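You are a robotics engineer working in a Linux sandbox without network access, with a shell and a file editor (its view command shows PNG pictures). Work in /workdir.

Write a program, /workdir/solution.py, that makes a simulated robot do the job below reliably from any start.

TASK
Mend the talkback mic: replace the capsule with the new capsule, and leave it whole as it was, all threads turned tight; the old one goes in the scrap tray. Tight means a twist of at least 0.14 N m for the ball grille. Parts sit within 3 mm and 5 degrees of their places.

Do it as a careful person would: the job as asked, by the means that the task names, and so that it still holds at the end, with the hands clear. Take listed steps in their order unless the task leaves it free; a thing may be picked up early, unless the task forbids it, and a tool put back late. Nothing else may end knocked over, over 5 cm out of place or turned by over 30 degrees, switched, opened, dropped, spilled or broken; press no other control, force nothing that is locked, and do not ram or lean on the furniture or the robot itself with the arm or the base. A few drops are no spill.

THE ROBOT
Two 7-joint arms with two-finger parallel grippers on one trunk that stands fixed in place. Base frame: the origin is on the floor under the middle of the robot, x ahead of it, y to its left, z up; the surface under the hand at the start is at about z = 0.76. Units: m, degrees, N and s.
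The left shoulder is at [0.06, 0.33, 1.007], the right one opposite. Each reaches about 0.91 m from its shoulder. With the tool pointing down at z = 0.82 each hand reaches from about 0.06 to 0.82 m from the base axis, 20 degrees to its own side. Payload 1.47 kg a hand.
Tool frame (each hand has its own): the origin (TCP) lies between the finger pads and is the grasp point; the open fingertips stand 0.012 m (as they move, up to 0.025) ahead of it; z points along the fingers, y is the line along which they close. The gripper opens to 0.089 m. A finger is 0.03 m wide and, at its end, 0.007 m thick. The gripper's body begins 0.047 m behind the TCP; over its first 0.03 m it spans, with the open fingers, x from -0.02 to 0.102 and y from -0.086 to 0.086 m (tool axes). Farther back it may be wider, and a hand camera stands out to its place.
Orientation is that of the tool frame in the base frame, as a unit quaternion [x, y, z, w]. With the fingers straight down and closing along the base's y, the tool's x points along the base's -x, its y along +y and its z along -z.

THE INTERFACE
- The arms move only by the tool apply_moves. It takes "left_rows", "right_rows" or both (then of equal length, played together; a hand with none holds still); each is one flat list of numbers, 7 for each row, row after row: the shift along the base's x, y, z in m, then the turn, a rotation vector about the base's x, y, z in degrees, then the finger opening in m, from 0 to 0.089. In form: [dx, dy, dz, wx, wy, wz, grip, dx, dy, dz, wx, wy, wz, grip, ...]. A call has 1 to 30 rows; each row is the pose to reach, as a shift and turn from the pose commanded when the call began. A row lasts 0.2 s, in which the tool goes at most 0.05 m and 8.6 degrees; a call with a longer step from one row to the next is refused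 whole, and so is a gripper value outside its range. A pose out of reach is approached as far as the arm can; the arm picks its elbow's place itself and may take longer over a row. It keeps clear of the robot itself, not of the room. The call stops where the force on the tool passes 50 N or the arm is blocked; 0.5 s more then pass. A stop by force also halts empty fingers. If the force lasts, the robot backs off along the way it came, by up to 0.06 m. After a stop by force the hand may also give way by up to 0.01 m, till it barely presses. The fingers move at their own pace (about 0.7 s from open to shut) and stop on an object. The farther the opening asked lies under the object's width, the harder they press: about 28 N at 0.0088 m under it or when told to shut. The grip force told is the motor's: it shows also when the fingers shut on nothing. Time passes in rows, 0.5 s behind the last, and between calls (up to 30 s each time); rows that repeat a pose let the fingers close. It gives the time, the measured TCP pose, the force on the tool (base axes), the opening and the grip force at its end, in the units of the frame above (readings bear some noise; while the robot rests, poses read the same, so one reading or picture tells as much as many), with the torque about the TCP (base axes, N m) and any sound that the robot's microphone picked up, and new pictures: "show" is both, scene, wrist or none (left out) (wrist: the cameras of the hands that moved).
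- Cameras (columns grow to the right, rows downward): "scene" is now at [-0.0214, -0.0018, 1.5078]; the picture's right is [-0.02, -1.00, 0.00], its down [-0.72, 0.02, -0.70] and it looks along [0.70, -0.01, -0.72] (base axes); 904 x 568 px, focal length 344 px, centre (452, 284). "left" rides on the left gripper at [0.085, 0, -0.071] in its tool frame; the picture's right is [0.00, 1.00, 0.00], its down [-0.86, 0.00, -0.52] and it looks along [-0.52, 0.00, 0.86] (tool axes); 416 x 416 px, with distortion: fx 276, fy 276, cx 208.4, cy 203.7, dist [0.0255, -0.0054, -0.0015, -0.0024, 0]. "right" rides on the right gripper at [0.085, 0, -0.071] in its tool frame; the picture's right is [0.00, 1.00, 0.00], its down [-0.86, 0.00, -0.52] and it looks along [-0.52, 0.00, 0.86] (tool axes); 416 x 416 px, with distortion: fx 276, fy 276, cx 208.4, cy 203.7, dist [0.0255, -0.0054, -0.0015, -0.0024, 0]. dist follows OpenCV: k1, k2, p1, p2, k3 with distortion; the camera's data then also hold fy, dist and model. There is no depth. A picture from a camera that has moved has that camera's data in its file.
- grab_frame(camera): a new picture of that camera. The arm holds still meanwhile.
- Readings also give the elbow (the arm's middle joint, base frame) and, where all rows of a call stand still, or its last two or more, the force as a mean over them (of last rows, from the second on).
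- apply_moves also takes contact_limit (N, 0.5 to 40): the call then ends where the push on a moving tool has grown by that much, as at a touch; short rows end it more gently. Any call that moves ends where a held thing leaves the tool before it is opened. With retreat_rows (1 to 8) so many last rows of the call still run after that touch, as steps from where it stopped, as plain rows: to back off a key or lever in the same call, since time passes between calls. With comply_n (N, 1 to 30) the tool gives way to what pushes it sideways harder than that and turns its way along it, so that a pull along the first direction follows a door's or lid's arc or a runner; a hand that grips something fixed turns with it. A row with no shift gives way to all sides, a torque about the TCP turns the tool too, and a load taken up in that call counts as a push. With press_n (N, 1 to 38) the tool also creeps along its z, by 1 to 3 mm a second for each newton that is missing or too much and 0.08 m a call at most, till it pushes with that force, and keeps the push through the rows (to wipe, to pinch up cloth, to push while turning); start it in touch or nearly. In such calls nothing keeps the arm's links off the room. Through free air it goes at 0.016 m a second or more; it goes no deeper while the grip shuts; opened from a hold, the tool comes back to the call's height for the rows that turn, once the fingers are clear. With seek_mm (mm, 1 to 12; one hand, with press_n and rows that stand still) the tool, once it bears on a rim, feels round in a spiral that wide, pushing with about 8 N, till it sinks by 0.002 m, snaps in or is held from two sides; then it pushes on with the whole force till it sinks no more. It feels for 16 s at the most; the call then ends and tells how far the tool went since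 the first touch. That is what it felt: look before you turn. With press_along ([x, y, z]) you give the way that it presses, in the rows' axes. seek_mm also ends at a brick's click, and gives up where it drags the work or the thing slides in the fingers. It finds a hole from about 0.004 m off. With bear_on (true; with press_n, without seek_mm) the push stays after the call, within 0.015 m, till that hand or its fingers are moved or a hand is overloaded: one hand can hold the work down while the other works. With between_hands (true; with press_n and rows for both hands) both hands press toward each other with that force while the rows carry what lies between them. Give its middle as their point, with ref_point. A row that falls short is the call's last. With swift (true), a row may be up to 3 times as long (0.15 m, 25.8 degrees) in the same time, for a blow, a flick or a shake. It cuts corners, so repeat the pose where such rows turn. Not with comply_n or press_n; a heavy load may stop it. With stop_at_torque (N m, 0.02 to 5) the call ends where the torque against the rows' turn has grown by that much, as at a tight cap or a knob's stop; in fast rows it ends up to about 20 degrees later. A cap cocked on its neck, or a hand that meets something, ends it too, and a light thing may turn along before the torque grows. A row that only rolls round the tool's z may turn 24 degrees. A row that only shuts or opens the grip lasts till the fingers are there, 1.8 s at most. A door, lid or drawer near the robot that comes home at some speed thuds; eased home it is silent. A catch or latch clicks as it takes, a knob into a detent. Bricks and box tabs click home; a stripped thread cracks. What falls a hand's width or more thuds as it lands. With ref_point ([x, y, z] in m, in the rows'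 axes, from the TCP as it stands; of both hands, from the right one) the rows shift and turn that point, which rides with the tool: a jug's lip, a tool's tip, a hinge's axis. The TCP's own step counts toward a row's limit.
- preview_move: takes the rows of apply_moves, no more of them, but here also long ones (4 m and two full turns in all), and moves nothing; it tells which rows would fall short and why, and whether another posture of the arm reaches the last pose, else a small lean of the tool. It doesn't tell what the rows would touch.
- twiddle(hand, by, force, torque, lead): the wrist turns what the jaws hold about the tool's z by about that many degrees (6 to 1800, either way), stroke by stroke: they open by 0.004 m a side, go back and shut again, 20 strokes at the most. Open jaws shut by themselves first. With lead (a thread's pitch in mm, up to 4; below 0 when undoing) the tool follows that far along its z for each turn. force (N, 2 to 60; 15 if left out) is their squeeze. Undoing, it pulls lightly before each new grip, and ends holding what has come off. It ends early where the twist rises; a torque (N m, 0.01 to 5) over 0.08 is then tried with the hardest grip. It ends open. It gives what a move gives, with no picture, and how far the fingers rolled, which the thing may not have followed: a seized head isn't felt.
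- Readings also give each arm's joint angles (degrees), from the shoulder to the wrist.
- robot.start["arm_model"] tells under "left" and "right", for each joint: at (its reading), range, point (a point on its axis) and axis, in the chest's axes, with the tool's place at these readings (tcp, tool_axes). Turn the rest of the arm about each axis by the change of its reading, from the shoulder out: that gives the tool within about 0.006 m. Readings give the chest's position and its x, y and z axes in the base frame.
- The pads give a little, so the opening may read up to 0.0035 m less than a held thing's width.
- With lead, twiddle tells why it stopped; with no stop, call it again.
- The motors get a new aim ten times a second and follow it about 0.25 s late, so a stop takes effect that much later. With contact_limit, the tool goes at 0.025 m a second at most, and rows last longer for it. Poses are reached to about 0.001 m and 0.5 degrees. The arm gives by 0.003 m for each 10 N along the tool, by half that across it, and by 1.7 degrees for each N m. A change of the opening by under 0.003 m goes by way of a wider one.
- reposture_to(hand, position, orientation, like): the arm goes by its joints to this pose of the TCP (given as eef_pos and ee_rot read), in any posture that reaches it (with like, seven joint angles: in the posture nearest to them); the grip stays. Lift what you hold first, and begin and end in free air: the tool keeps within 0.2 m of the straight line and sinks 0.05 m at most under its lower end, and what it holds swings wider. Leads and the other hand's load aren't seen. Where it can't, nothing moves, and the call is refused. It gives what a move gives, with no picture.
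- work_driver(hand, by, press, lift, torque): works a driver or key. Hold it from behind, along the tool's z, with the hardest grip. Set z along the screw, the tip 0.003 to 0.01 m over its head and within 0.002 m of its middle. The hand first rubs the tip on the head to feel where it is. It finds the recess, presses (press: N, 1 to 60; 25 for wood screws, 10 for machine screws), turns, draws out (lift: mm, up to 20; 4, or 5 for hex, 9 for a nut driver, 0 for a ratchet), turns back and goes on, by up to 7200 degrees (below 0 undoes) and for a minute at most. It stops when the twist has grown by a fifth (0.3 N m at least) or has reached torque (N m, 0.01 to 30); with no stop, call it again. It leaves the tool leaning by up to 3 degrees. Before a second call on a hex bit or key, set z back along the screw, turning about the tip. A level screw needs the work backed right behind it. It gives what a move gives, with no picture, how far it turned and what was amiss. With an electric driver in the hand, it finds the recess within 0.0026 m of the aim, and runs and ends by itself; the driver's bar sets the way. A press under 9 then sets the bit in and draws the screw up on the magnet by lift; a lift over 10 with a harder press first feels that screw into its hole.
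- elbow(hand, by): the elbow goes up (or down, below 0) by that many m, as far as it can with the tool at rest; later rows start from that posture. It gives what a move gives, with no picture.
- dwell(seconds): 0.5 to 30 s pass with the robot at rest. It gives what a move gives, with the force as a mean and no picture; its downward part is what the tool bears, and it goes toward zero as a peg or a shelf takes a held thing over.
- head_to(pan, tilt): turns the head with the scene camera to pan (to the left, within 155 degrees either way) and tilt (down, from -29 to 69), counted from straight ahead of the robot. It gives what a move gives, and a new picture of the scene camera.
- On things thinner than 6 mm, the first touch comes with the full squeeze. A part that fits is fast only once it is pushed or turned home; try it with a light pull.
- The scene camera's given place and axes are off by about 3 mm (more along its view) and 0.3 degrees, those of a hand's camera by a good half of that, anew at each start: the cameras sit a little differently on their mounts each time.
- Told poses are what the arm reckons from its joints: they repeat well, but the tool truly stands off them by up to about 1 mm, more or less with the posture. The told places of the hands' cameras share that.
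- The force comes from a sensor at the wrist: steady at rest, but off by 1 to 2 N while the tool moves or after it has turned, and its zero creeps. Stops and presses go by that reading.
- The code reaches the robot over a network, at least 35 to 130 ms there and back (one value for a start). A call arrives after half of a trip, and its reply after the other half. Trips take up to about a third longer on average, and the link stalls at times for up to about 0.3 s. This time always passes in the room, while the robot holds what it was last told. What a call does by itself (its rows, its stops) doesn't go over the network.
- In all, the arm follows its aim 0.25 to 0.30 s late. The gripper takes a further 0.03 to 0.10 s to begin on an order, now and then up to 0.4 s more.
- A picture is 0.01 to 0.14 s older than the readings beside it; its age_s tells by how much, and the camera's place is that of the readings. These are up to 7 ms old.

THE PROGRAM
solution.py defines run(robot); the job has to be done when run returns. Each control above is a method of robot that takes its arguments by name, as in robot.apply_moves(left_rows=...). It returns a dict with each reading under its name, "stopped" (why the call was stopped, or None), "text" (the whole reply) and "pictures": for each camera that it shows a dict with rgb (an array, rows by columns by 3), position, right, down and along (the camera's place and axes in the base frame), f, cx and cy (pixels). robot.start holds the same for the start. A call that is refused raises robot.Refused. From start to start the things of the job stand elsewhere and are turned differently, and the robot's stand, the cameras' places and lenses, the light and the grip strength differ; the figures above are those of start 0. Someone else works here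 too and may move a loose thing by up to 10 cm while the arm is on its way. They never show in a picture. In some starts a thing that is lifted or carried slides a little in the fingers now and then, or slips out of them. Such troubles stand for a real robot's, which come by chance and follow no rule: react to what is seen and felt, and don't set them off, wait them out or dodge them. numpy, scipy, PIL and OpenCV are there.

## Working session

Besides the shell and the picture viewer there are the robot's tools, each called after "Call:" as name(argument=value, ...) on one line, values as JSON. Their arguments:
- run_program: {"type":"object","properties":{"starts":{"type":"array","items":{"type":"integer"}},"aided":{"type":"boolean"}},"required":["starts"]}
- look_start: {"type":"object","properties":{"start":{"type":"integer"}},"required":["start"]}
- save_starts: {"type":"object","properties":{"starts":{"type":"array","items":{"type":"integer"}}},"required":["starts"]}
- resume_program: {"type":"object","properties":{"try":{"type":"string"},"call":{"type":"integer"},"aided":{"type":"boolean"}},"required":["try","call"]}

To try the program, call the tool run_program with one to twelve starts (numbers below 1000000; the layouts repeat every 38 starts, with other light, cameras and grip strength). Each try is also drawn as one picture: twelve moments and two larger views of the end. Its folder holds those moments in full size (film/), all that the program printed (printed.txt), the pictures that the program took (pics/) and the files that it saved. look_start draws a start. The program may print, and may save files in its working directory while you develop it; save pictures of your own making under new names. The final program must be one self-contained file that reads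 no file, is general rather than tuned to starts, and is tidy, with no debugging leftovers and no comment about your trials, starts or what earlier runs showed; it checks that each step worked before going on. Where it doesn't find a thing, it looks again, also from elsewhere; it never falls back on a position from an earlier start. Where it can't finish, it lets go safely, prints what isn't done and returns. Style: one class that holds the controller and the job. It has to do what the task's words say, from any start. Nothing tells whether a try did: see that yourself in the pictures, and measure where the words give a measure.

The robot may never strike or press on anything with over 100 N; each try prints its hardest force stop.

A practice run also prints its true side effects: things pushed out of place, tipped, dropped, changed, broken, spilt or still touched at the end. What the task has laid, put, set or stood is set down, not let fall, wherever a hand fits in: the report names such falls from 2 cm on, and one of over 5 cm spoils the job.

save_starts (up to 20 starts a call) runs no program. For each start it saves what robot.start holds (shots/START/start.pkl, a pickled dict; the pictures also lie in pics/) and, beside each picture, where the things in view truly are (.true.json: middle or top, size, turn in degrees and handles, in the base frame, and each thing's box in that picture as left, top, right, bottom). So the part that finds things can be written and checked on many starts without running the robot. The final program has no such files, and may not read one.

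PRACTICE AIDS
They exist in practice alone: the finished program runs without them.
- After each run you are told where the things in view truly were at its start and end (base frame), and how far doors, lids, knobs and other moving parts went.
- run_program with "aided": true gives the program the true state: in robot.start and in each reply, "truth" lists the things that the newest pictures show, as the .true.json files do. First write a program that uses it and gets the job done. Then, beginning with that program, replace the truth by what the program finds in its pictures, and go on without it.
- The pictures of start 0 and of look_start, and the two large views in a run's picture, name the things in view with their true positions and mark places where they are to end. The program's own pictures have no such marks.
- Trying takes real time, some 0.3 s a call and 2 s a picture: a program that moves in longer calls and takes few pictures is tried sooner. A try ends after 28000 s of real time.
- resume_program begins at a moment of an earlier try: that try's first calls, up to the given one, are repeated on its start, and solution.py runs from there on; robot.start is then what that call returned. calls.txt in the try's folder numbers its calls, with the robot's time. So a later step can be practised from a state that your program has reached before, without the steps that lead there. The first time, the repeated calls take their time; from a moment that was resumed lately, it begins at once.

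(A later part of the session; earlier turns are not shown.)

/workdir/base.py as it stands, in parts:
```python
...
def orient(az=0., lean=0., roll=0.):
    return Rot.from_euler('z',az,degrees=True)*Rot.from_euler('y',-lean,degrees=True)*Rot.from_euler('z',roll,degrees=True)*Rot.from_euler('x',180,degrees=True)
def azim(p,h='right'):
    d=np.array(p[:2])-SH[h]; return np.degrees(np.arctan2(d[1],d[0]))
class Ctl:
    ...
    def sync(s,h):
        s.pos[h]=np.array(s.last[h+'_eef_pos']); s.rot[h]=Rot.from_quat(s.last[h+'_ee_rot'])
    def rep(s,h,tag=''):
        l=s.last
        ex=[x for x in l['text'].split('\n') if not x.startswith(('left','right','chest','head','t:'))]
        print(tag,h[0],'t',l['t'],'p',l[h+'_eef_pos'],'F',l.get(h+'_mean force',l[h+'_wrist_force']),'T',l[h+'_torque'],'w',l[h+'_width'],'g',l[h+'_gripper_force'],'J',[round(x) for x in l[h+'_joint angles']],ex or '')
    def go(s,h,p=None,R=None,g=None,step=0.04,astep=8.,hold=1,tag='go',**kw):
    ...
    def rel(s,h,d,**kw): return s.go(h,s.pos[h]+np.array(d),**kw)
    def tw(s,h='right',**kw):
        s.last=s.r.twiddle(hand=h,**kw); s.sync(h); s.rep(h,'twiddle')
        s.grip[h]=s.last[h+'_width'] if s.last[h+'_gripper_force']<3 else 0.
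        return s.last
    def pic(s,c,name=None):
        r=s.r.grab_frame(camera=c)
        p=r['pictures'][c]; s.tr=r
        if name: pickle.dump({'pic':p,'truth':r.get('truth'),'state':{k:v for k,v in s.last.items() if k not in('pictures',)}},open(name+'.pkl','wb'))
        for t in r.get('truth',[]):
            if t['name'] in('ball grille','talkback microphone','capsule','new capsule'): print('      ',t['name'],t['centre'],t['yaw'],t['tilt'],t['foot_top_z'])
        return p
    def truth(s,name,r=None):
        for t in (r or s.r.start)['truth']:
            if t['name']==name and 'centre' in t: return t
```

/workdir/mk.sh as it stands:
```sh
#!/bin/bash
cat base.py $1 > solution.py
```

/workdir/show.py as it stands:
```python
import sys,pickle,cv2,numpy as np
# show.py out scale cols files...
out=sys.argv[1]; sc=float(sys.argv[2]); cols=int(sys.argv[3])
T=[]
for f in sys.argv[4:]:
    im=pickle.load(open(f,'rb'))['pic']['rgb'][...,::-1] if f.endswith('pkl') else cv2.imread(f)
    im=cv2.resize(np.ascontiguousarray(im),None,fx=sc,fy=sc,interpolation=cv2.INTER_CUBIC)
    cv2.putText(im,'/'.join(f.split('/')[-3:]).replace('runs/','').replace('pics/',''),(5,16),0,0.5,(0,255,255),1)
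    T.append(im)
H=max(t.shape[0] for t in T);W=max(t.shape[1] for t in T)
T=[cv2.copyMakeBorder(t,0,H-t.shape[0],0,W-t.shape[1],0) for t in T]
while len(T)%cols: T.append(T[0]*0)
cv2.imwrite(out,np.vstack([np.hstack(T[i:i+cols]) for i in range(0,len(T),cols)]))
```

View /workdir/v/a.png

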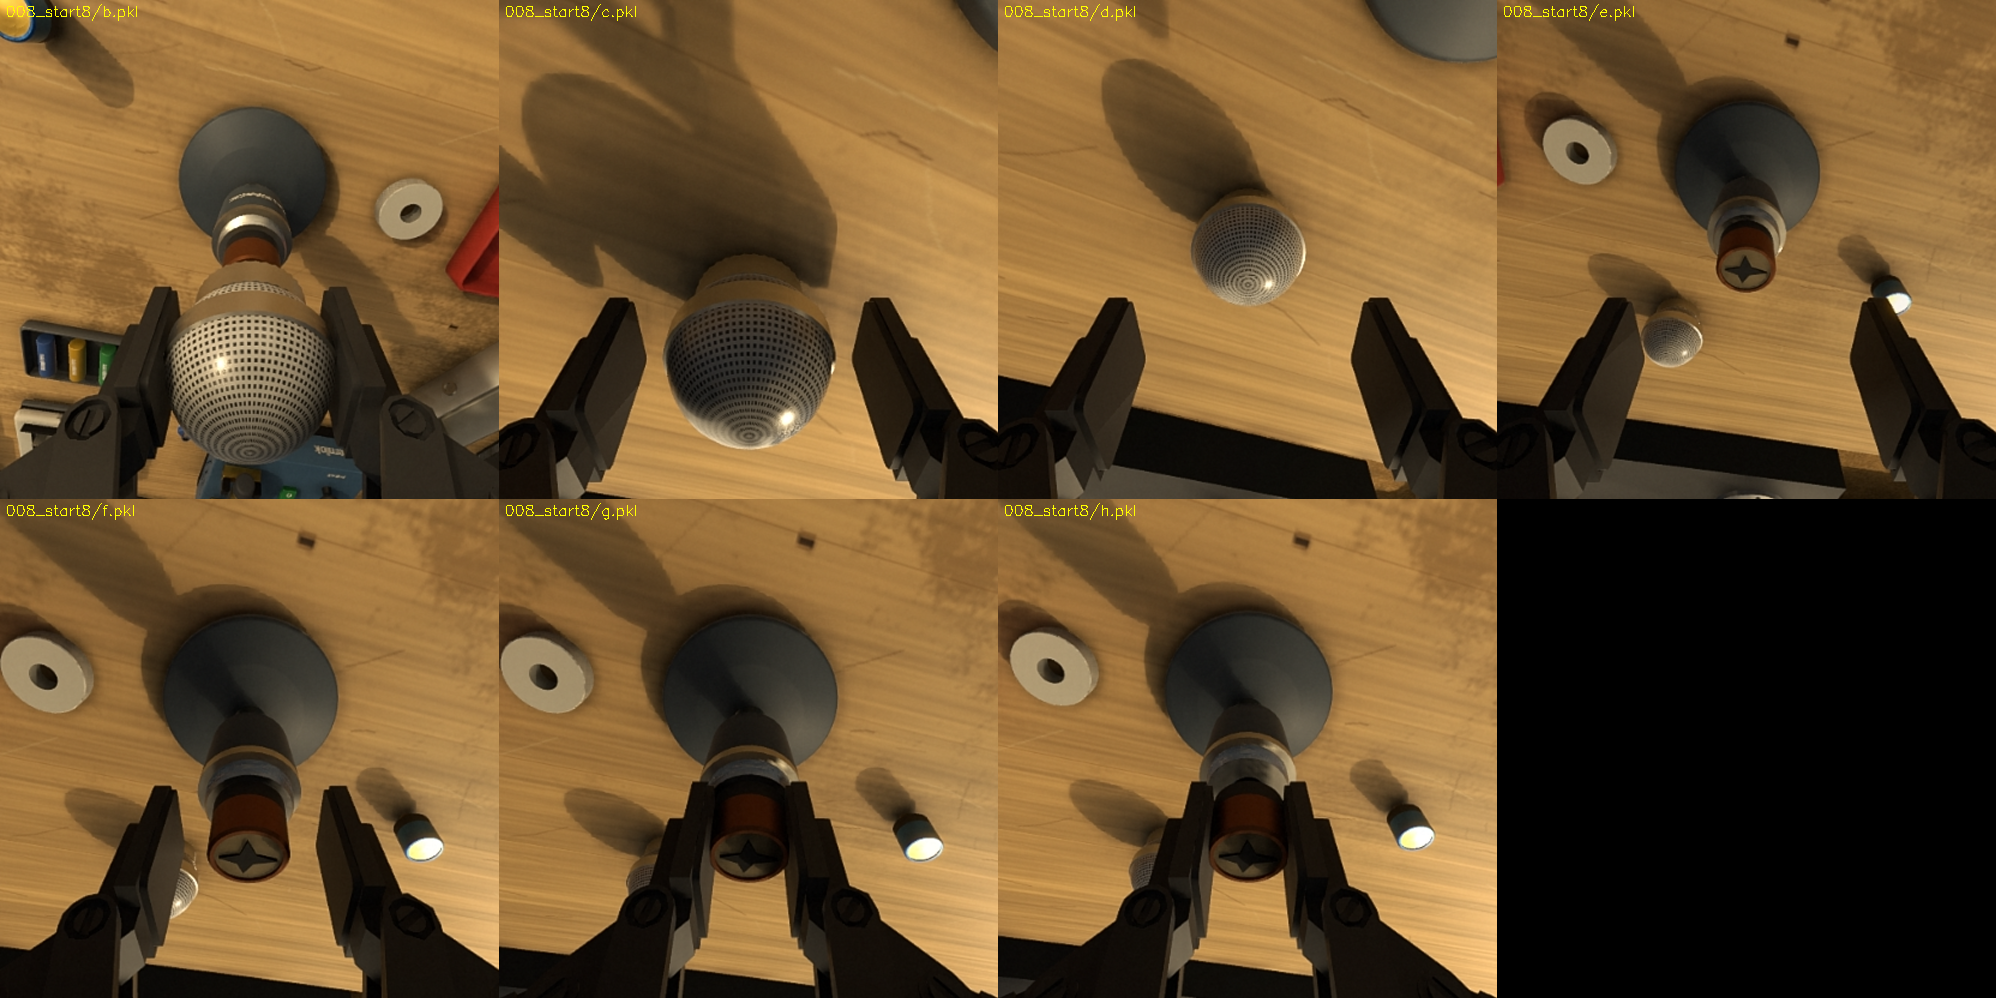

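```bash
cd /workdir; cat > e6.py <<'E'
def run(robot):
    c=Ctl(robot); R='right'
    m=np.array([0.635,-0.18,0.874]); n=np.array([0.571,-0.319]); t=np.array([0.625,0.045])
    az=azim(m)
    c.rel(R,[0,0,0.02])
    c.go(R,[*t,0.90],orient(azim(t)))
    c.pic(R,'a')
    c.go(R,[*t,0.81],step=0.02)
    c.go(R,[*t,0.785],step=0.003,contact_limit=4)
    c.pic(R,'b')
    c.go(R,g=0.045); c.rel(R,[0,0,0.06]); c.pic(R,'c')
    c.go(R,[*t,0.92])
    c.go(R,[*m[:2],0.92],orient(az))
    c.go(R,[m[0]-0.04,m[1]-0.01,0.86],orient(az,20),g=0.08); c.pic(R,'d')
    c.go(R,[*m[:2],0.93],orient(az))
    c.go(R,[*n,0.92],orient(azim(n)))
    c.go(R,[*n,0.84],g=0.05); c.pic(R,'e')
    c.go(R,[*n,0.796],step=0.01,contact_limit=5); c.pic(R,'f')
    c.go(R,g=0.0); c.pic(R,'g')
    c.go(R,[*n,0.91]); c.go(R,[*m[:2],0.90],orient(az)); c.pic(R,'h')
    for i in range(3): c.rel(R,[0,0,-0.004],hold=3)
    for i in range(9):
        c.rel(R,[0,0,-0.001],hold=3)
    c.pic(R,'i')
E
./mk.sh e6.py
```

```text
(no output)
```

Call:
resume_program(try="runs/008_start8", call=37, aided=true)

```text
start 8: the program ran to its end; ended at 188 s after 37 calls; force stops 0; side effects: talkback is still touched; picture: runs/009_start8/film.png
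truly, at the start (base frame, m): new capsule middle [0.571, -0.319, 0.775], turned 138.0 degrees; ball grille middle [0.635, -0.18, 0.874], turned -90.0 degrees; scrap tray top [0.625, 0.045, 0.764], turned -88.0 degrees; talkback microphone middle [0.635, -0.18, 0.808], turned -90.0 degrees
truly, at the end (base frame, m): new capsule middle [0.494, -0.329, 0.773], turned 95.0 degrees; ball grille middle [0.485, -0.151, 0.786], turned -83.0 degrees; capsule middle [0.627, 0.046, 0.779], turned -70.0 degrees; scrap tray top [0.626, 0.046, 0.764], turned -88.0 degrees; talkback microphone middle [0.635, -0.18, 0.808], turned -89.0 degrees; capsule holder middle [0.625, -0.065, 0.766], turned -90.0 degrees; pedal circuit board middle [0.815, -0.05, 0.77], turned -86.0 degrees; scrap tray middle [0.626, 0.046, 0.772], turned -88.0 degrees; block battery middle [0.885, -0.175, 0.784], turned -55.0 degrees; cell tray middle [0.85, -0.298, 0.766], turned -90.0 degrees; rechargeable cell middle [0.85, -0.326, 0.771], turned -90.0 degrees; open pedal shell middle [0.79, 0.095, 0.778], turned -114.0 degrees; cordless soldering iron middle [0.995, -0.115, 0.832], turned -90.0 degrees; heat knob middle [0.94, -0.015, 0.822], turned to 0.0 degrees (shut 0.0, open 270.0); soldering station switch middle [0.959, -0.055, 0.815], turned to -12.0 degrees (shut -12.0, open 12.0); tool drawer middle [0.48, 0.035, 0.623], slid to 0.0 (shut 0.0, open 0.32)
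truly, parts that move: heat knob turns from 0 (shut) to 270 (open) degrees: 0 at the start, 0 to 0 on the way, 0 at the end; soldering station switch turns from -12 (shut) to 12 (open) degrees: -12 at the start, -12 to -12 on the way, -12 at the end; tool drawer slides from 0 (shut) to 320 (open) mm: 0 at the start, 0 to 0 on the way, 0 at the end; lead drawer slides from 0 (shut) to 320 (open) mm: 0 at the start, 0 to 0 on the way, 0 at the end
[0.76, 0.856]
go r t 167.9 p [0.5699, -0.3199, 0.7959] F [0.12, -0.04, -0.16] T [-0.01, -0.01, 0.0] w 0.0 g 22.7 J [-2, 22, 4, 119, -2, 39, 1] 
       new capsule [0.494, -0.329, 0.773] 95.0 90 [0.755, 0.791]
       ball grille [0.485, -0.151, 0.786] -83.0 0 [0.76, 0.812]
       talkback microphone [0.635, -0.18, 0.808] -89.0 0 [0.76, 0.856]
go r t 169.5 p [0.5705, -0.3192, 0.9104] F [0.2, -0.3, -0.3] T [0.06, 0.03, -0.01] w 0.0 g 22.8 J [-3, 11, 4, 113, -1, 56, 0] 
go r t 171.1 p [0.6343, -0.1801, 0.9001] F [0.0, -0.3, 0.2] T [0.05, -0.01, 0.0] w 0.0 g 22.2 J [7, 28, 9, 91, -5, 62, 3] 
       new capsule [0.494, -0.329, 0.773] 95.0 90 [0.755, 0.791]
       ball grille [0.485, -0.151, 0.786] -83.0 0 [0.76, 0.812]
       talkback microphone [0.635, -0.18, 0.808] -89.0 0 [0.76, 0.856]
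go r t 172.5 p [0.6347, -0.18, 0.8964] F [0.1, -0.01, -0.3] T [0.05, 0.0, 0.0] w 0.0 g 22.4 J [7, 28, 9, 92, -5, 61, 3] 
go r t 173.9 p [0.6346, -0.1803, 0.8921] F [0.24, 0.08, -0.15] T [-0.01, 0.04, 0.0] w 0.0 g 22.0 J [7, 28, 9, 92, -5, 61, 3] 
go r t 175.2 p [0.6346, -0.1802, 0.8882] F [0.06, 0.05, -0.22] T [-0.01, 0.04, 0.0] w 0.0 g 22.6 J [7, 28, 9, 92, -5, 60, 3] 
go r t 176.6 p [0.6346, -0.1801, 0.8872] F [0.06, -0.22, -0.35] T [0.07, 0.02, 0.0] w 0.0 g 22.3 J [7, 28, 9, 92, -5, 60, 3] 
go r t 178.0 p [0.6345, -0.1802, 0.8859] F [0.15, -0.09, -0.11] T [0.02, 0.03, 0.0] w 0.0 g 21.8 J [7, 28, 9, 92, -5, 60, 3] 
go r t 179.4 p [0.6345, -0.1802, 0.885] F [0.08, 0.13, -0.25] T [0.02, 0.03, 0.01] w 0.0 g 23.1 J [7, 28, 9, 92, -5, 60, 3] 
go r t 180.8 p [0.6345, -0.1802, 0.8841] F [0.02, 0.19, -0.15] T [0.02, -0.02, 0.01] w 0.0 g 22.6 J [7, 28, 9, 93, -5, 60, 3] 
go r t 182.1 p [0.6347, -0.1803, 0.883] F [0.12, 0.14, -0.15] T [-0.01, 0.02, 0.01] w 0.0 g 22.6 J [7, 29, 9, 93, -5, 59, 3] 
go r t 183.5 p [0.6347, -0.1801, 0.882] F [0.16, 0.15, -0.1] T [-0.04, 0.03, 0.01] w 0.0 g 23.0 J [7, 29, 9, 93, -5, 59, 3] 
go r t 184.9 p [0.6348, -0.1801, 0.8819] F [-0.07, 0.1, 1.68] T [0.0, -0.01, 0.01] w 0.0 g 21.8 J [7, 29, 9, 93, -5, 59, 3] 
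go r t 186.3 p [0.6348, -0.1801, 0.8819] F [-0.91, -0.18, 3.84] T [0.02, 0.0, 0.0] w 0.0 g 21.4 J [7, 29, 9, 93, -5, 59, 3] 
go r t 187.7 p [0.6348, -0.1801, 0.8819] F [-1.86, -0.41, 5.4] T [-0.01, -0.03, 0.01] w 0.0 g 22.2 J [7, 29, 9, 93, -5, 59, 3] 
       new capsule [0.494, -0.329, 0.773] 95.0 90 [0.755, 0.791]
       ball grille [0.485, -0.151, 0.786] -83.0 0 [0.76, 0.812]
       talkback microphone [0.635, -0.18, 0.808] -89.0 0 [0.76, 0.856]
```

```bash
cd /workdir; D=$(ls -d runs/* | tail -1); cat $D/printed.txt | grep -v "ball gr\|talkb" | cut -c1-200; cat $D/calls.txt | tail -1; python3 show.py v/a.png 1.2 4 $D/*.pkl
```

```text
go r t 146.6 p [0.6346, -0.1802, 0.9182] F [-0.4, 0.1, -0.1] T [0.0, -0.07, 0.0] w 0.0255 g 28.2 J [6, 27, 11, 90, -6, 64, 3] 
go r t 148.8 p [0.6253, 0.0455, 0.9001] F [-0.5, 0.0, -0.2] T [0.01, -0.08, 0.0] w 0.0255 g 27.7 J [25, 49, 16, 58, -12, 75, 5] 
       capsule [0.626, 0.046, 0.874] -70.0 0 [0.858, 0.89]
go r t 150.7 p [0.6252, 0.0447, 0.8094] F [-0.7, -0.1, -0.2] T [0.02, -0.12, 0.0] w 0.0255 g 27.5 J [25, 53, 15, 65, -13, 63, 6] 
go r t 152.2 p [0.6261, 0.0458, 0.8052] F [0.1, 0.4, 0.2] T [-0.03, -0.03, 0.0] w 0.0255 g 28.6 J [25, 54, 14, 65, -13, 63, 6] ["stopped in row 4 (right hand): the force on the tool changed by as much
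       capsule [0.627, 0.046, 0.78] -70.0 0 [0.764, 0.795]
go r t 153.5 p [0.6261, 0.0458, 0.8052] F [0.06, 0.18, -0.03] T [-0.02, -0.01, 0.0] w 0.0455 g 0.0 J [25, 54, 14, 65, -13, 63, 6] 
go r t 154.6 p [0.6253, 0.0458, 0.8653] F [-0.3, 0.2, 0.1] T [-0.03, -0.05, 0.0] w 0.0455 g 0.0 J [25, 50, 15, 62, -12, 70, 5] 
       capsule [0.627, 0.046, 0.779] -70.0 0 [0.764, 0.795]
go r t 155.9 p [0.6243, 0.0443, 0.9196] F [-0.2, 0.2, -0.2] T [-0.04, -0.04, 0.0] w 0.0455 g 0.1 J [26, 48, 15, 56, -11, 78, 5] 
go r t 157.8 p [0.6342, -0.1806, 0.9198] F [-0.1, -0.1, 0.1] T [0.02, -0.01, 0.0] w 0.0455 g 0.0 J [7, 26, 10, 90, -5, 64, 3] 
go r t 159.2 p [0.5945, -0.1908, 0.8602] F [-0.7, -0.3, 0.5] T [0.01, -0.07, -0.01] w 0.0803 g 0.1 J [5, 13, 9, 127, -6, 20, 4] 
       new capsule [0.571, -0.319, 0.775] 138.0 0 [0.76, 0.791]
go r t 160.9 p [0.6344, -0.1803, 0.9304] F [0.2, 0.2, -0.1] T [-0.03, 0.04, 0.01] w 0.0803 g 0.1 J [6, 26, 10, 89, -4, 66, 3] 
go r t 162.4 p [0.5701, -0.3198, 0.92] F [-0.2, 0.2, -0.6] T [-0.03, -0.03, 0.0] w 0.0803 g 0.0 J [-3, 10, 4, 113, -1, 57, 0] 
go r t 163.8 p [0.5698, -0.3198, 0.8397] F [-0.3, 0.4, 0.2] T [-0.06, -0.05, 0.01] w 0.0505 g 0.0 J [-3, 17, 4, 118, -1, 45, 1] 
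       new capsule [0.494, -0.329, 0.773] 95.0 90 [0.755, 0.791]
go r t 166.4 p [0.571, -0.32, 0.7957] F [0.3, -0.1, -0.1] T [0.02, 0.05, 0.0] w 0.0505 g 0.0 J [-2, 22, 4, 119, -2, 39, 1] 
       new capsule [0.494, -0.329, 0.773] 95.0 90 [0.755, 0.791]
go r t 167.9 p [0.5699, -0.3199, 0.7959] F [0.12, -0.04, -0.16] T [-0.01, -0.01, 0.0] w 0.0 g 22.7 J [-2, 22, 4, 119, -2, 39, 1] 
       new capsule [0.494, -0.329, 0.773] 95.0 90 [0.755, 0.791]
go r t 169.5 p [0.5705, -0.3192, 0.9104] F [0.2, -0.3, -0.3] T [0.06, 0.03, -0.01] w 0.0 g 22.8 J [-3, 11, 4, 113, -1, 56, 0] 
go r t 171.1 p [0.6343, -0.1801, 0.9001] F [0.0, -0.3, 0.2] T [0.05, -0.01, 0.0] w 0.0 g 22.2 J [7, 28, 9, 91, -5, 62, 3] 
       new capsule [0.494, -0.329, 0.773] 95.0 90 [0.755, 0.791]
go r t 172.5 p [0.6347, -0.18, 0.8964] F [0.1, -0.01, -0.3] T [0.05, 0.0, 0.0] w 0.0 g 22.4 J [7, 28, 9, 92, -5, 61, 3] 
go r t 173.9 p [0.6346, -0.1803, 0.8921] F [0.24, 0.08, -0.15] T [-0.01, 0.04, 0.0] w 0.0 g 22.0 J [7, 28, 9, 92, -5, 61, 3] 
go r t 175.2 p [0.6346, -0.1802, 0.8882] F [0.06, 0.05, -0.22] T [-0.01, 0.04, 0.0] w 0.0 g 22.6 J [7, 28, 9, 92, -5, 60, 3] 
go r t 176.6 p [0.6346, -0.1801, 0.8872] F [0.06, -0.22, -0.35] T [0.07, 0.02, 0.0] w 0.0 g 22.3 J [7, 28, 9, 92, -5, 60, 3] 
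go r t 178.0 p [0.6345, -0.1802, 0.8859] F [0.15, -0.09, -0.11] T [0.02, 0.03, 0.0] w 0.0 g 21.8 J [7, 28, 9, 92, -5, 60, 3] 
go r t 179.4 p [0.6345, -0.1802, 0.885] F [0.08, 0.13, -0.25] T [0.02, 0.03, 0.01] w 0.0 g 23.1 J [7, 28, 9, 92, -5, 60, 3] 
go r t 180.8 p [0.6345, -0.1802, 0.8841] F [0.02, 0.19, -0.15] T [0.02, -0.02, 0.01] w 0.0 g 22.6 J [7, 28, 9, 93, -5, 60, 3] 
go r t 182.1 p [0.6347, -0.1803, 0.883] F [0.12, 0.14, -0.15] T [-0.01, 0.02, 0.01] w 0.0 g 22.6 J [7, 29, 9, 93, -5, 59, 3] 
go r t 183.5 p [0.6347, -0.1801, 0.882] F [0.16, 0.15, -0.1] T [-0.04, 0.03, 0.01] w 0.0 g 23.0 J [7, 29, 9, 93, -5, 59, 3] 
go r t 184.9 p [0.6348, -0.1801, 0.8819] F [-0.07, 0.1, 1.68] T [0.0, -0.01, 0.01] w 0.0 g 21.8 J [7, 29, 9, 93, -5, 59, 3] 
go r t 186.3 p [0.6348, -0.1801, 0.8819] F [-0.91, -0.18, 3.84] T [0.02, 0.0, 0.0] w 0.0 g 21.4 J [7, 29, 9, 93, -5, 59, 3] 
go r t 187.7 p [0.6348, -0.1801, 0.8819] F [-1.86, -0.41, 5.4] T [-0.01, -0.03, 0.01] w 0.0 g 22.2 J [7, 29, 9, 93, -5, 59, 3] 
       new capsule [0.494, -0.329, 0.773] 95.0 90 [0.755, 0.791]
74 187.7 s grab_frame
```

View /workdir/v/a.png

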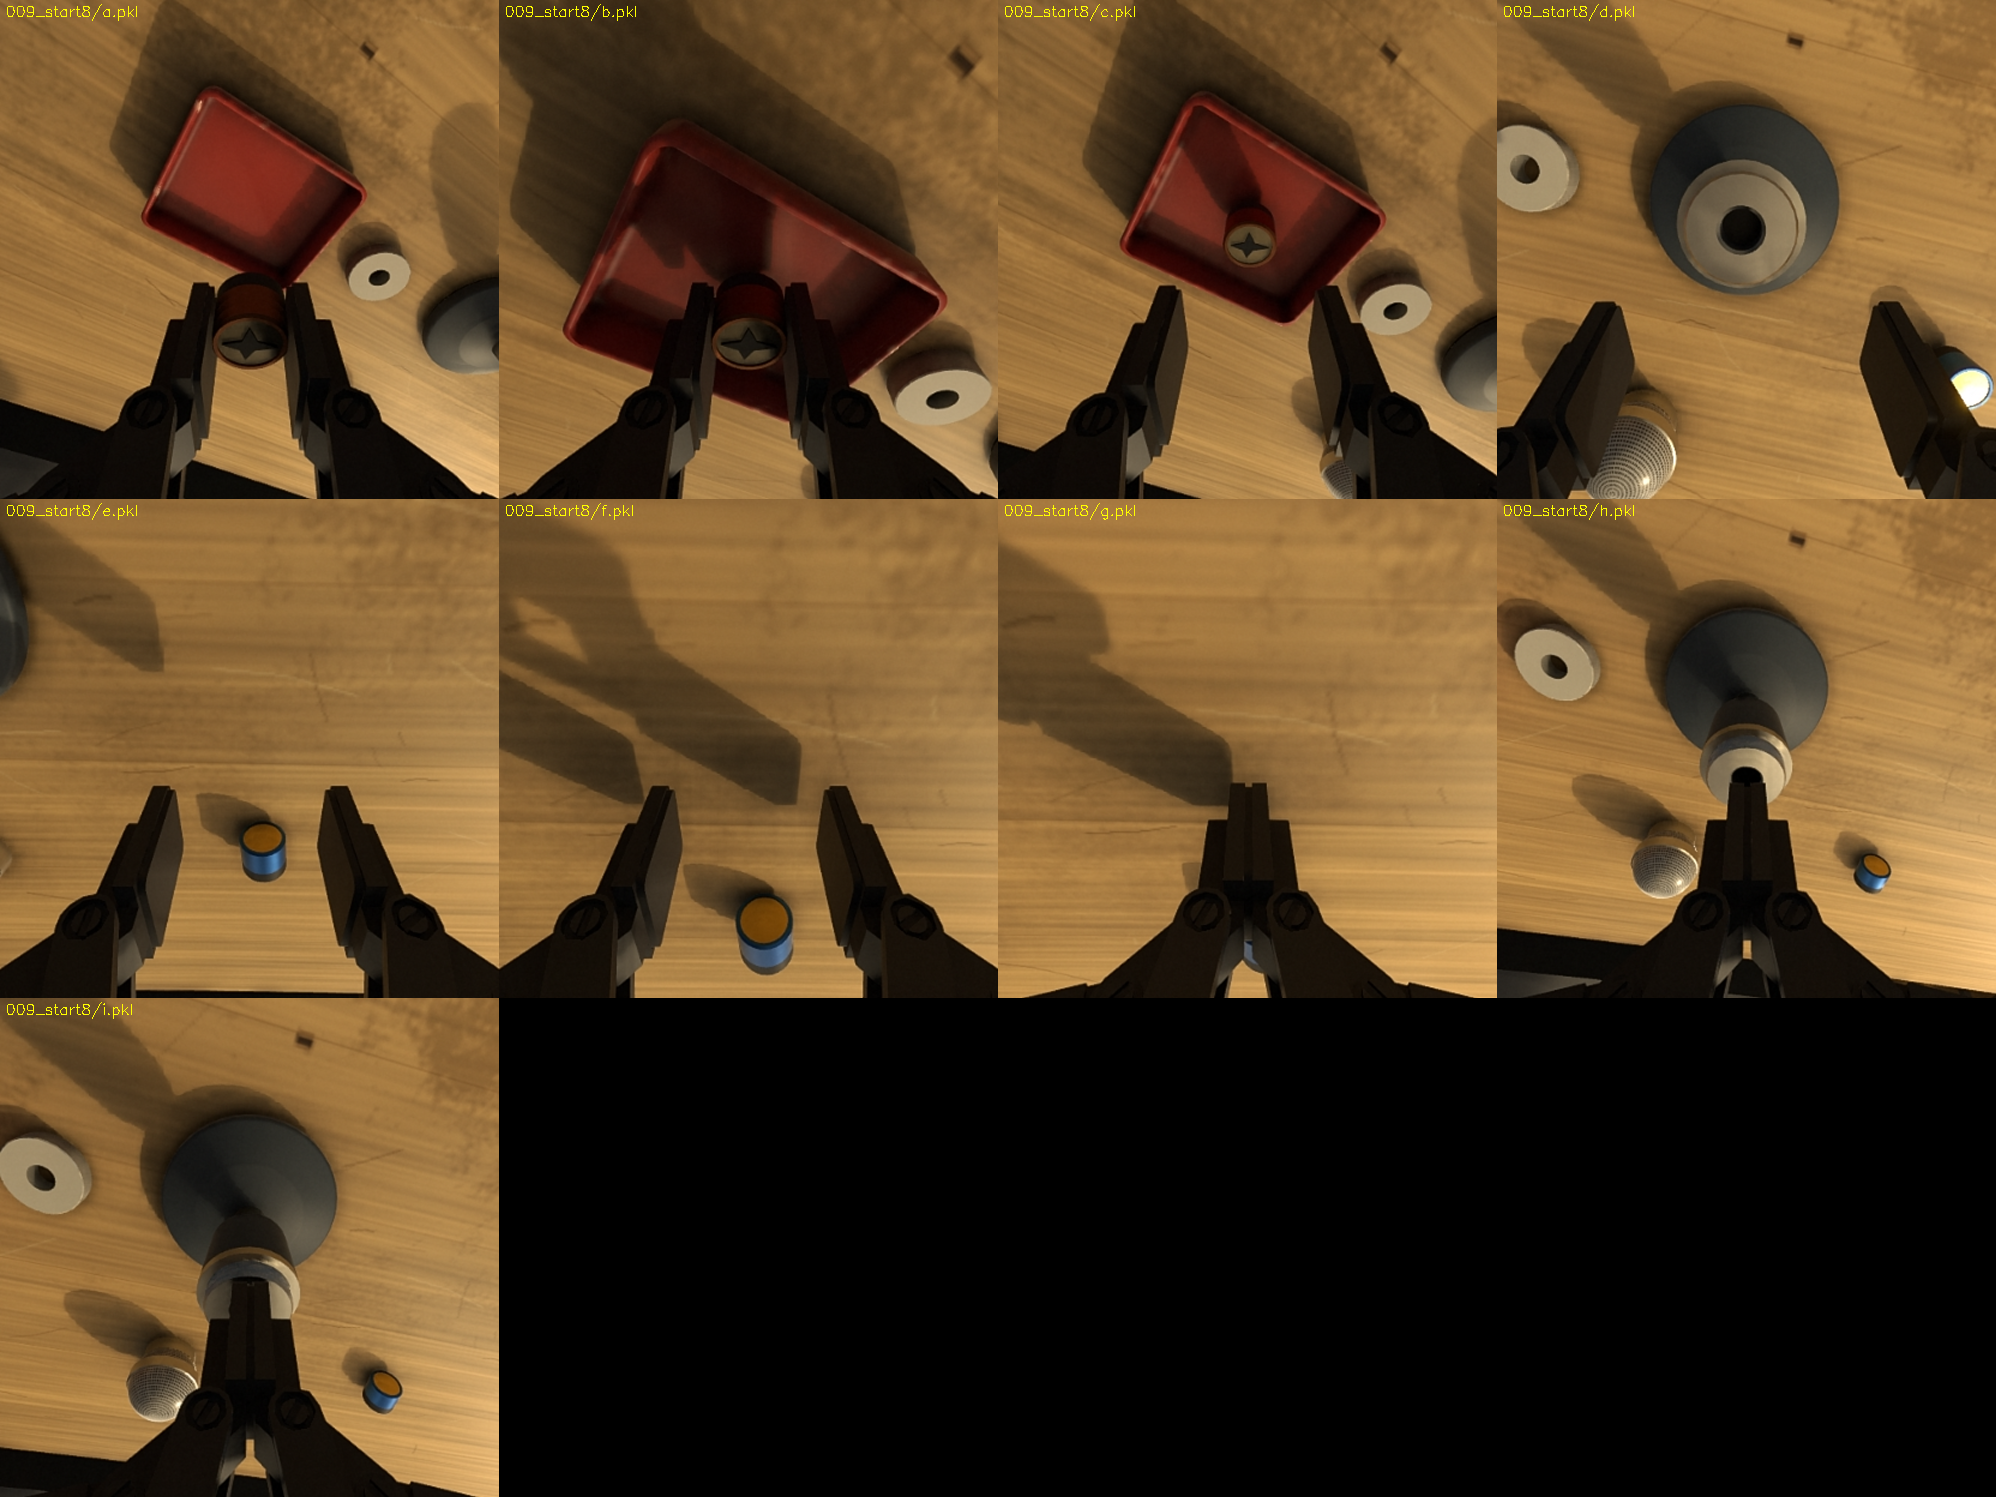

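```bash
cd /workdir; cat > e7.py <<'E'
def run(robot):
    c=Ctl(robot); R='right'
    m=np.array(c.truth('ball grille')['centre']); n=np.array(c.truth('new capsule')['centre'])[:2]; t=np.array(c.truth('scrap tray')['centre'])[:2]
    az=azim(m)
    c.go('left',[0.35,0.3,1.1],tag='')
    c.go(R,[m[0]-0.05,m[1],1.0],orient(-180-80),tag='')
    c.go(R,[m[0],m[1],0.94],orient(az),tag='')
    c.go(R,[m[0],m[1],0.878],step=0.02,tag='')
    for i in range(4):
        r=c.tw(by=-720,force=20,torque=0.6,lead=-1.0)
        if r['stopped']: break
    c.rel(R,[0,0,0.04],step=0.005)
    spot=m[:2]+[-0.15,-0.03]
    c.go(R,[*spot,0.92],orient(azim(spot),0,60),tag='')
    c.go(R,[*spot,0.81],orient(azim(spot)),step=0.02,tag='')
    c.go(R,[*spot,0.775],step=0.003,contact_limit=4)
    c.go(R,g=0.075,tag='')
    c.go(R,[*spot,0.93],tag='')
    c.go(R,[*m[:2],0.93],orient(az),g=0.05,tag='')
    c.go(R,[*m[:2],0.883],step=0.01,contact_limit=5,tag='')
    c.go(R,g=0.0); c.rel(R,[0,0,0.03],step=0.005)
    c.go(R,[*t,0.90],orient(azim(t)),tag='')
    c.go(R,[*t,0.82],step=0.02,tag='')
    c.go(R,[*t,0.785],step=0.003,contact_limit=4)
    c.go(R,g=0.045,tag=''); c.go(R,[*t,0.92],tag='')
    c.go(R,[*n,0.92],orient(azim(n)),tag='')
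    c.go(R,[*n,0.84],g=0.05,tag=''); c.pic(R,'e')
    n=np.array(c.truth('new capsule',c.tr)['centre'])[:2]
    c.go(R,[*n,0.84],tag='')
    c.go(R,[*n,0.796],step=0.01,contact_limit=5); c.pic(R,'f')
    c.go(R,g=0.0); c.pic(R,'g')
    c.go(R,[*n,0.91]); c.go(R,[*m[:2],0.90],orient(az)); c.pic(R,'h')
    for i in range(3): c.rel(R,[0,0,-0.004],hold=3)
    for i in range(9):
        c.rel(R,[0,0,-0.001],hold=3)
    c.pic(R,'i')
E
./mk.sh e7.py
```

```text
(no output)
```

Call:
run_program(starts=[7], aided=true)

```text
start 7: the program ran to its end; ended at 156 s after 45 calls; force stops 0; side effects: capsule new is still touched; picture: runs/010_start7/film.png
truly, at the start (base frame, m): new capsule middle [0.551, -0.058, 0.775], turned -74.0 degrees; ball grille middle [0.635, -0.13, 0.874], turned -90.0 degrees; scrap tray top [0.625, 0.095, 0.764], turned -88.0 degrees; scrap tray middle [0.625, 0.095, 0.772], turned -88.0 degrees; capsule holder middle [0.625, -0.015, 0.766], turned -90.0 degrees; pliers middle [0.674, 0.326, 0.768], turned -62.0 degrees; tool drawer middle [0.48, 0.085, 0.623], slid to 0.0 (shut 0.0, open 0.32); talkback microphone middle [0.635, -0.13, 0.808], turned -90.0 degrees
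truly, at the end (base frame, m): new capsule middle [0.642, -0.124, 0.869], turned -154.0 degrees; ball grille middle [0.485, -0.16, 0.786], turned 95.0 degrees; capsule middle [0.625, 0.094, 0.779], turned -72.0 degrees; scrap tray top [0.626, 0.095, 0.764], turned -88.0 degrees; talkback microphone middle [0.634, -0.13, 0.808], turned -90.0 degrees; capsule holder middle [0.625, -0.015, 0.766], turned -90.0 degrees; pedal circuit board middle [0.815, 0.0, 0.77], turned -86.0 degrees; scrap tray middle [0.626, 0.095, 0.772], turned -88.0 degrees; rechargeable cell middle [0.85, -0.22, 0.771], turned -90.0 degrees; rechargeable cell middle [0.85, -0.248, 0.771], turned -90.0 degrees; cell tray middle [0.85, -0.248, 0.766], turned -90.0 degrees; rechargeable cell middle [0.85, -0.276, 0.771], turned -90.0 degrees; open pedal shell middle [0.79, 0.145, 0.778], turned -114.0 degrees; cordless soldering iron middle [0.995, -0.065, 0.832], turned -90.0 degrees; heat knob middle [0.94, 0.035, 0.822], turned to 0.0 degrees (shut 0.0, open 270.0); soldering station switch middle [0.959, -0.005, 0.815], turned to -12.0 degrees (shut -12.0, open 12.0)
truly, parts that move: tool drawer slides from 0 (shut) to 320 (open) mm: 0 at the start, 0 to 0 on the way, 0 at the end; heat knob turns from 0 (shut) to 270 (open) degrees: 0 at the start, 0 to 0 on the way, 0 at the end; soldering station switch turns from -12 (shut) to 12 (open) degrees: -12 at the start, -12 to -12 on the way, -12 at the end
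7] T [0.05, 0.01, 0.03] w 0.0224 g 27.8 J [25, 34, 12, 99, -9, 48, 12] 
       new capsule [0.538, 0.018, 0.773] -143.0 89 [0.757, 0.789]
       ball grille [0.485, -0.16, 0.786] 95.0 0 [0.76, 0.812]
       talkback microphone [0.634, -0.13, 0.808] -90.0 0 [0.76, 0.856]
go r t 137.8 p [0.5377, 0.0101, 0.9096] F [0.1, 0.2, -0.5] T [-0.03, 0.01, 0.0] w 0.0224 g 28.1 J [24, 26, 14, 93, -7, 62, 10] 
go r t 139.6 p [0.636, -0.1314, 0.9] F [0.0, -0.1, -0.3] T [0.01, 0.01, -0.01] w 0.0224 g 28.1 J [13, 30, 8, 87, -4, 63, 3] 
       new capsule [0.638, -0.127, 0.869] -152.0 88 [0.854, 0.885]
       ball grille [0.485, -0.16, 0.786] 95.0 0 [0.76, 0.812]
       talkback microphone [0.634, -0.13, 0.808] -90.0 0 [0.76, 0.856]
go r t 141.0 p [0.6364, -0.1308, 0.8994] F [-1.6, -0.55, 5.04] T [-0.02, 0.08, 0.01] w 0.0224 g 28.0 J [13, 30, 8, 87, -4, 62, 3] 
go r t 142.4 p [0.6365, -0.1307, 0.8993] F [-2.25, -1.26, 9.2] T [0.03, 0.1, 0.01] w 0.0224 g 28.0 J [13, 30, 8, 87, -4, 62, 3] 
SHORT
go r t 143.8 p [0.6369, -0.1306, 0.8992] F [-4.46, -2.2, 14.57] T [0.01, 0.19, 0.04] w 0.0224 g 28.2 J [13, 30, 8, 87, -4, 62, 3] 
go r t 145.2 p [0.6372, -0.1303, 0.8991] F [-3.25, -2.05, 15.39] T [0.03, 0.14, 0.02] w 0.0224 g 27.6 J [13, 30, 8, 87, -4, 62, 3] 
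go r t 146.6 p [0.6374, -0.13, 0.899] F [-3.25, -1.21, 16.46] T [0.07, 0.13, 0.02] w 0.0224 g 27.9 J [13, 30, 8, 88, -4, 62, 3] 
go r t 147.9 p [0.6378, -0.1297, 0.899] F [-3.78, -1.45, 17.81] T [0.08, 0.14, 0.02] w 0.022 g 28.0 J [13, 30, 8, 87, -4, 62, 3] 
go r t 149.3 p [0.6383, -0.1296, 0.8992] F [-3.01, -1.6, 18.73] T [0.07, 0.11, 0.0] w 0.022 g 27.9 J [13, 30, 8, 88, -4, 61, 3] 
go r t 150.7 p [0.6386, -0.1294, 0.8992] F [-3.43, -1.87, 19.98] T [0.1, 0.13, 0.01] w 0.022 g 28.1 J [13, 30, 8, 88, -4, 61, 3] 
go r t 152.1 p [0.6389, -0.1294, 0.8992] F [-3.69, -1.15, 20.97] T [0.1, 0.15, 0.01] w 0.022 g 28.0 J [13, 30, 8, 88, -4, 61, 3] 
go r t 153.5 p [0.6391, -0.1293, 0.8991] F [-2.82, -1.06, 21.78] T [0.15, 0.11, 0.01] w 0.022 g 28.5 J [13, 30, 8, 88, -4, 61, 3] 
SHORT
go r t 154.9 p [0.6393, -0.1291, 0.8991] F [-3.23, -1.24, 23.08] T [0.12, 0.13, 0.02] w 0.022 g 28.0 J [13, 30, 8, 88, -4, 61, 3] 
go r t 156.3 p [0.6396, -0.1287, 0.8989] F [-3.85, -1.48, 24.54] T [0.13, 0.14, 0.01] w 0.022 g 28.0 J [13, 30, 8, 88, -4, 61, 3] 
       new capsule [0.642, -0.124, 0.869] -154.0 89 [0.853, 0.884]
       ball grille [0.485, -0.16, 0.786] 95.0 0 [0.76, 0.812]
       talkback microphone [0.634, -0.13, 0.808] -90.0 0 [0.76, 0.856]
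```

```bash
cd /workdir; D=$(ls -d runs/* | tail -1); echo $D; cat $D/printed.txt | grep -v "talkb" | cut -c1-200 | head -32; cat $D/calls.txt | tail -1
```

```text
runs/010_start7
twiddle r t 73.0 p [0.6353, -0.1294, 0.8808] F [0.13, -0.16, 0.28] T [0.02, 0.01, 0.01] w 0.064 g 0.1 J [26, 32, -9, 88, 6, 61, -4] ['fingers rolled: -720.0', 'strokes: 6']
twiddle r t 96.7 p [0.6352, -0.1303, 0.888] F [-0.1, 0.2, -0.3] T [-0.02, 0.0, 0.0] w 0.0508 g 27.4 J [-3, 34, 28, 87, -16, 64, -171] ['fingers rolled: -360.0', 'strokes: 3', 'stopped: it has come off
go r t 99.3 p [0.6354, -0.1303, 0.9282] F [0.0, 0.2, -0.6] T [-0.03, 0.01, 0.01] w 0.0508 g 27.5 J [-3, 32, 29, 83, -15, 69, -172] 
go r t 107.7 p [0.4848, -0.1596, 0.792] F [-0.2, -0.2, 0.6] T [0.03, -0.01, 0.0] w 0.0508 g 27.9 J [7, 15, 14, 131, -7, 35, 5] ["stopped in row 8 (right hand): the force on the tool changed by as much
go r t 115.9 p [0.6351, -0.1296, 0.8833] F [-0.41, 0.85, 0.14] T [0.0, 0.03, 0.0] w 0.026 g 28.2 J [9, 32, 13, 88, -8, 61, 4] ['heard: pop']
go r t 118.1 p [0.6354, -0.1304, 0.9133] F [-0.2, 0.1, -0.3] T [-0.02, -0.02, 0.01] w 0.026 g 28.2 J [9, 30, 13, 86, -7, 65, 4] 
go r t 124.5 p [0.6256, 0.0951, 0.8002] F [0.0, -0.2, 0.5] T [-0.01, 0.01, 0.0] w 0.026 g 27.7 J [30, 63, 15, 49, -14, 70, 5] ["stopped in row 9 (right hand): the force on the tool changed by as much 
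       new capsule [0.537, 0.011, 0.773] 12.0 90 [0.76, 0.786]
       ball grille [0.485, -0.16, 0.786] 95.0 0 [0.76, 0.812]
go r t 134.9 p [0.536, 0.0135, 0.8002] F [-0.1, 0.5, 1.1] T [0.02, 0.02, 0.02] w 0.0495 g 0.4 J [25, 34, 12, 99, -9, 47, 12] ["stopped in row 6 (right hand): the force on the tool changed by as much a
       new capsule [0.534, 0.029, 0.774] -45.0 82 [0.757, 0.79]
       ball grille [0.485, -0.16, 0.786] 95.0 0 [0.76, 0.812]
go r t 136.4 p [0.5374, 0.0132, 0.8034] F [-0.15, 0.35, 4.07] T [0.05, 0.01, 0.03] w 0.0224 g 27.8 J [25, 34, 12, 99, -9, 48, 12] 
       new capsule [0.538, 0.018, 0.773] -143.0 89 [0.757, 0.789]
       ball grille [0.485, -0.16, 0.786] 95.0 0 [0.76, 0.812]
go r t 137.8 p [0.5377, 0.0101, 0.9096] F [0.1, 0.2, -0.5] T [-0.03, 0.01, 0.0] w 0.0224 g 28.1 J [24, 26, 14, 93, -7, 62, 10] 
go r t 139.6 p [0.636, -0.1314, 0.9] F [0.0, -0.1, -0.3] T [0.01, 0.01, -0.01] w 0.0224 g 28.1 J [13, 30, 8, 87, -4, 63, 3] 
       new capsule [0.638, -0.127, 0.869] -152.0 88 [0.854, 0.885]
       ball grille [0.485, -0.16, 0.786] 95.0 0 [0.76, 0.812]
go r t 141.0 p [0.6364, -0.1308, 0.8994] F [-1.6, -0.55, 5.04] T [-0.02, 0.08, 0.01] w 0.0224 g 28.0 J [13, 30, 8, 87, -4, 62, 3] 
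go r t 142.4 p [0.6365, -0.1307, 0.8993] F [-2.25, -1.26, 9.2] T [0.03, 0.1, 0.01] w 0.0224 g 28.0 J [13, 30, 8, 87, -4, 62, 3] 
SHORT
go r t 143.8 p [0.6369, -0.1306, 0.8992] F [-4.46, -2.2, 14.57] T [0.01, 0.19, 0.04] w 0.0224 g 28.2 J [13, 30, 8, 87, -4, 62, 3] 
go r t 145.2 p [0.6372, -0.1303, 0.8991] F [-3.25, -2.05, 15.39] T [0.03, 0.14, 0.02] w 0.0224 g 27.6 J [13, 30, 8, 87, -4, 62, 3] 
go r t 146.6 p [0.6374, -0.13, 0.899] F [-3.25, -1.21, 16.46] T [0.07, 0.13, 0.02] w 0.0224 g 27.9 J [13, 30, 8, 88, -4, 62, 3] 
go r t 147.9 p [0.6378, -0.1297, 0.899] F [-3.78, -1.45, 17.81] T [0.08, 0.14, 0.02] w 0.022 g 28.0 J [13, 30, 8, 87, -4, 62, 3] 
go r t 149.3 p [0.6383, -0.1296, 0.8992] F [-3.01, -1.6, 18.73] T [0.07, 0.11, 0.0] w 0.022 g 27.9 J [13, 30, 8, 88, -4, 61, 3] 
go r t 150.7 p [0.6386, -0.1294, 0.8992] F [-3.43, -1.87, 19.98] T [0.1, 0.13, 0.01] w 0.022 g 28.1 J [13, 30, 8, 88, -4, 61, 3] 
go r t 152.1 p [0.6389, -0.1294, 0.8992] F [-3.69, -1.15, 20.97] T [0.1, 0.15, 0.01] w 0.022 g 28.0 J [13, 30, 8, 88, -4, 61, 3] 
go r t 153.5 p [0.6391, -0.1293, 0.8991] F [-2.82, -1.06, 21.78] T [0.15, 0.11, 0.01] w 0.022 g 28.5 J [13, 30, 8, 88, -4, 61, 3] 
SHORT
go r t 154.9 p [0.6393, -0.1291, 0.8991] F [-3.23, -1.24, 23.08] T [0.12, 0.13, 0.02] w 0.022 g 28.0 J [13, 30, 8, 88, -4, 61, 3] 
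45 156.3 s grab_frame
```

```bash
cd /workdir; cat > e8.py <<'E'
def run(robot):
    c=Ctl(robot); R='right'
    m=np.array([0.6345,-0.18,0.874]); az=azim(m); spot=np.array([0.4853,-0.150])
    c.rel(R,[0,0,0.005],tag='')
    for off in ([0.001,0],[0.002,0],[0,0.003]):
        c.go(R,[*(m[:2]+off),0.897],orient(az),tag='')
        c.go(R,[*(m[:2]+off),0.880],step=0.002,contact_limit=4,tag='touch %s'%off)
        rows=[0,0,0,0,0,0,0.]*5
        c.last=robot.apply_moves(right_rows=rows,press_n=12,seek_mm=5); c.sync(R); c.rep(R,'seek'); c.pic(R)
        c.rel(R,[0,0,0.014],step=0.002,tag='pull')
    c.go(R,[*m[:2],0.897],orient(az),tag='')
    c.go(R,[*m[:2],0.889],orient(az),step=0.002)
    for i in range(8): c.rel(R,[0,0,-0.001],hold=3)
    c.pic(R)
    c.go(R,g=0.05,tag=''); c.go(R,[*m[:2],0.93],tag='')
    c.go(R,[*spot,0.93],orient(azim(spot)),g=0.075,tag='')
    c.go(R,[*spot,0.792],step=0.02,tag=''); c.go(R,g=0.)
    c.go(R,[*spot,0.925],tag='')
    c.go(R,[*m[:2],0.925],orient(az),tag=''); c.pic(R,'a')
E
./mk.sh e8.py
```

```text
(no output)
```

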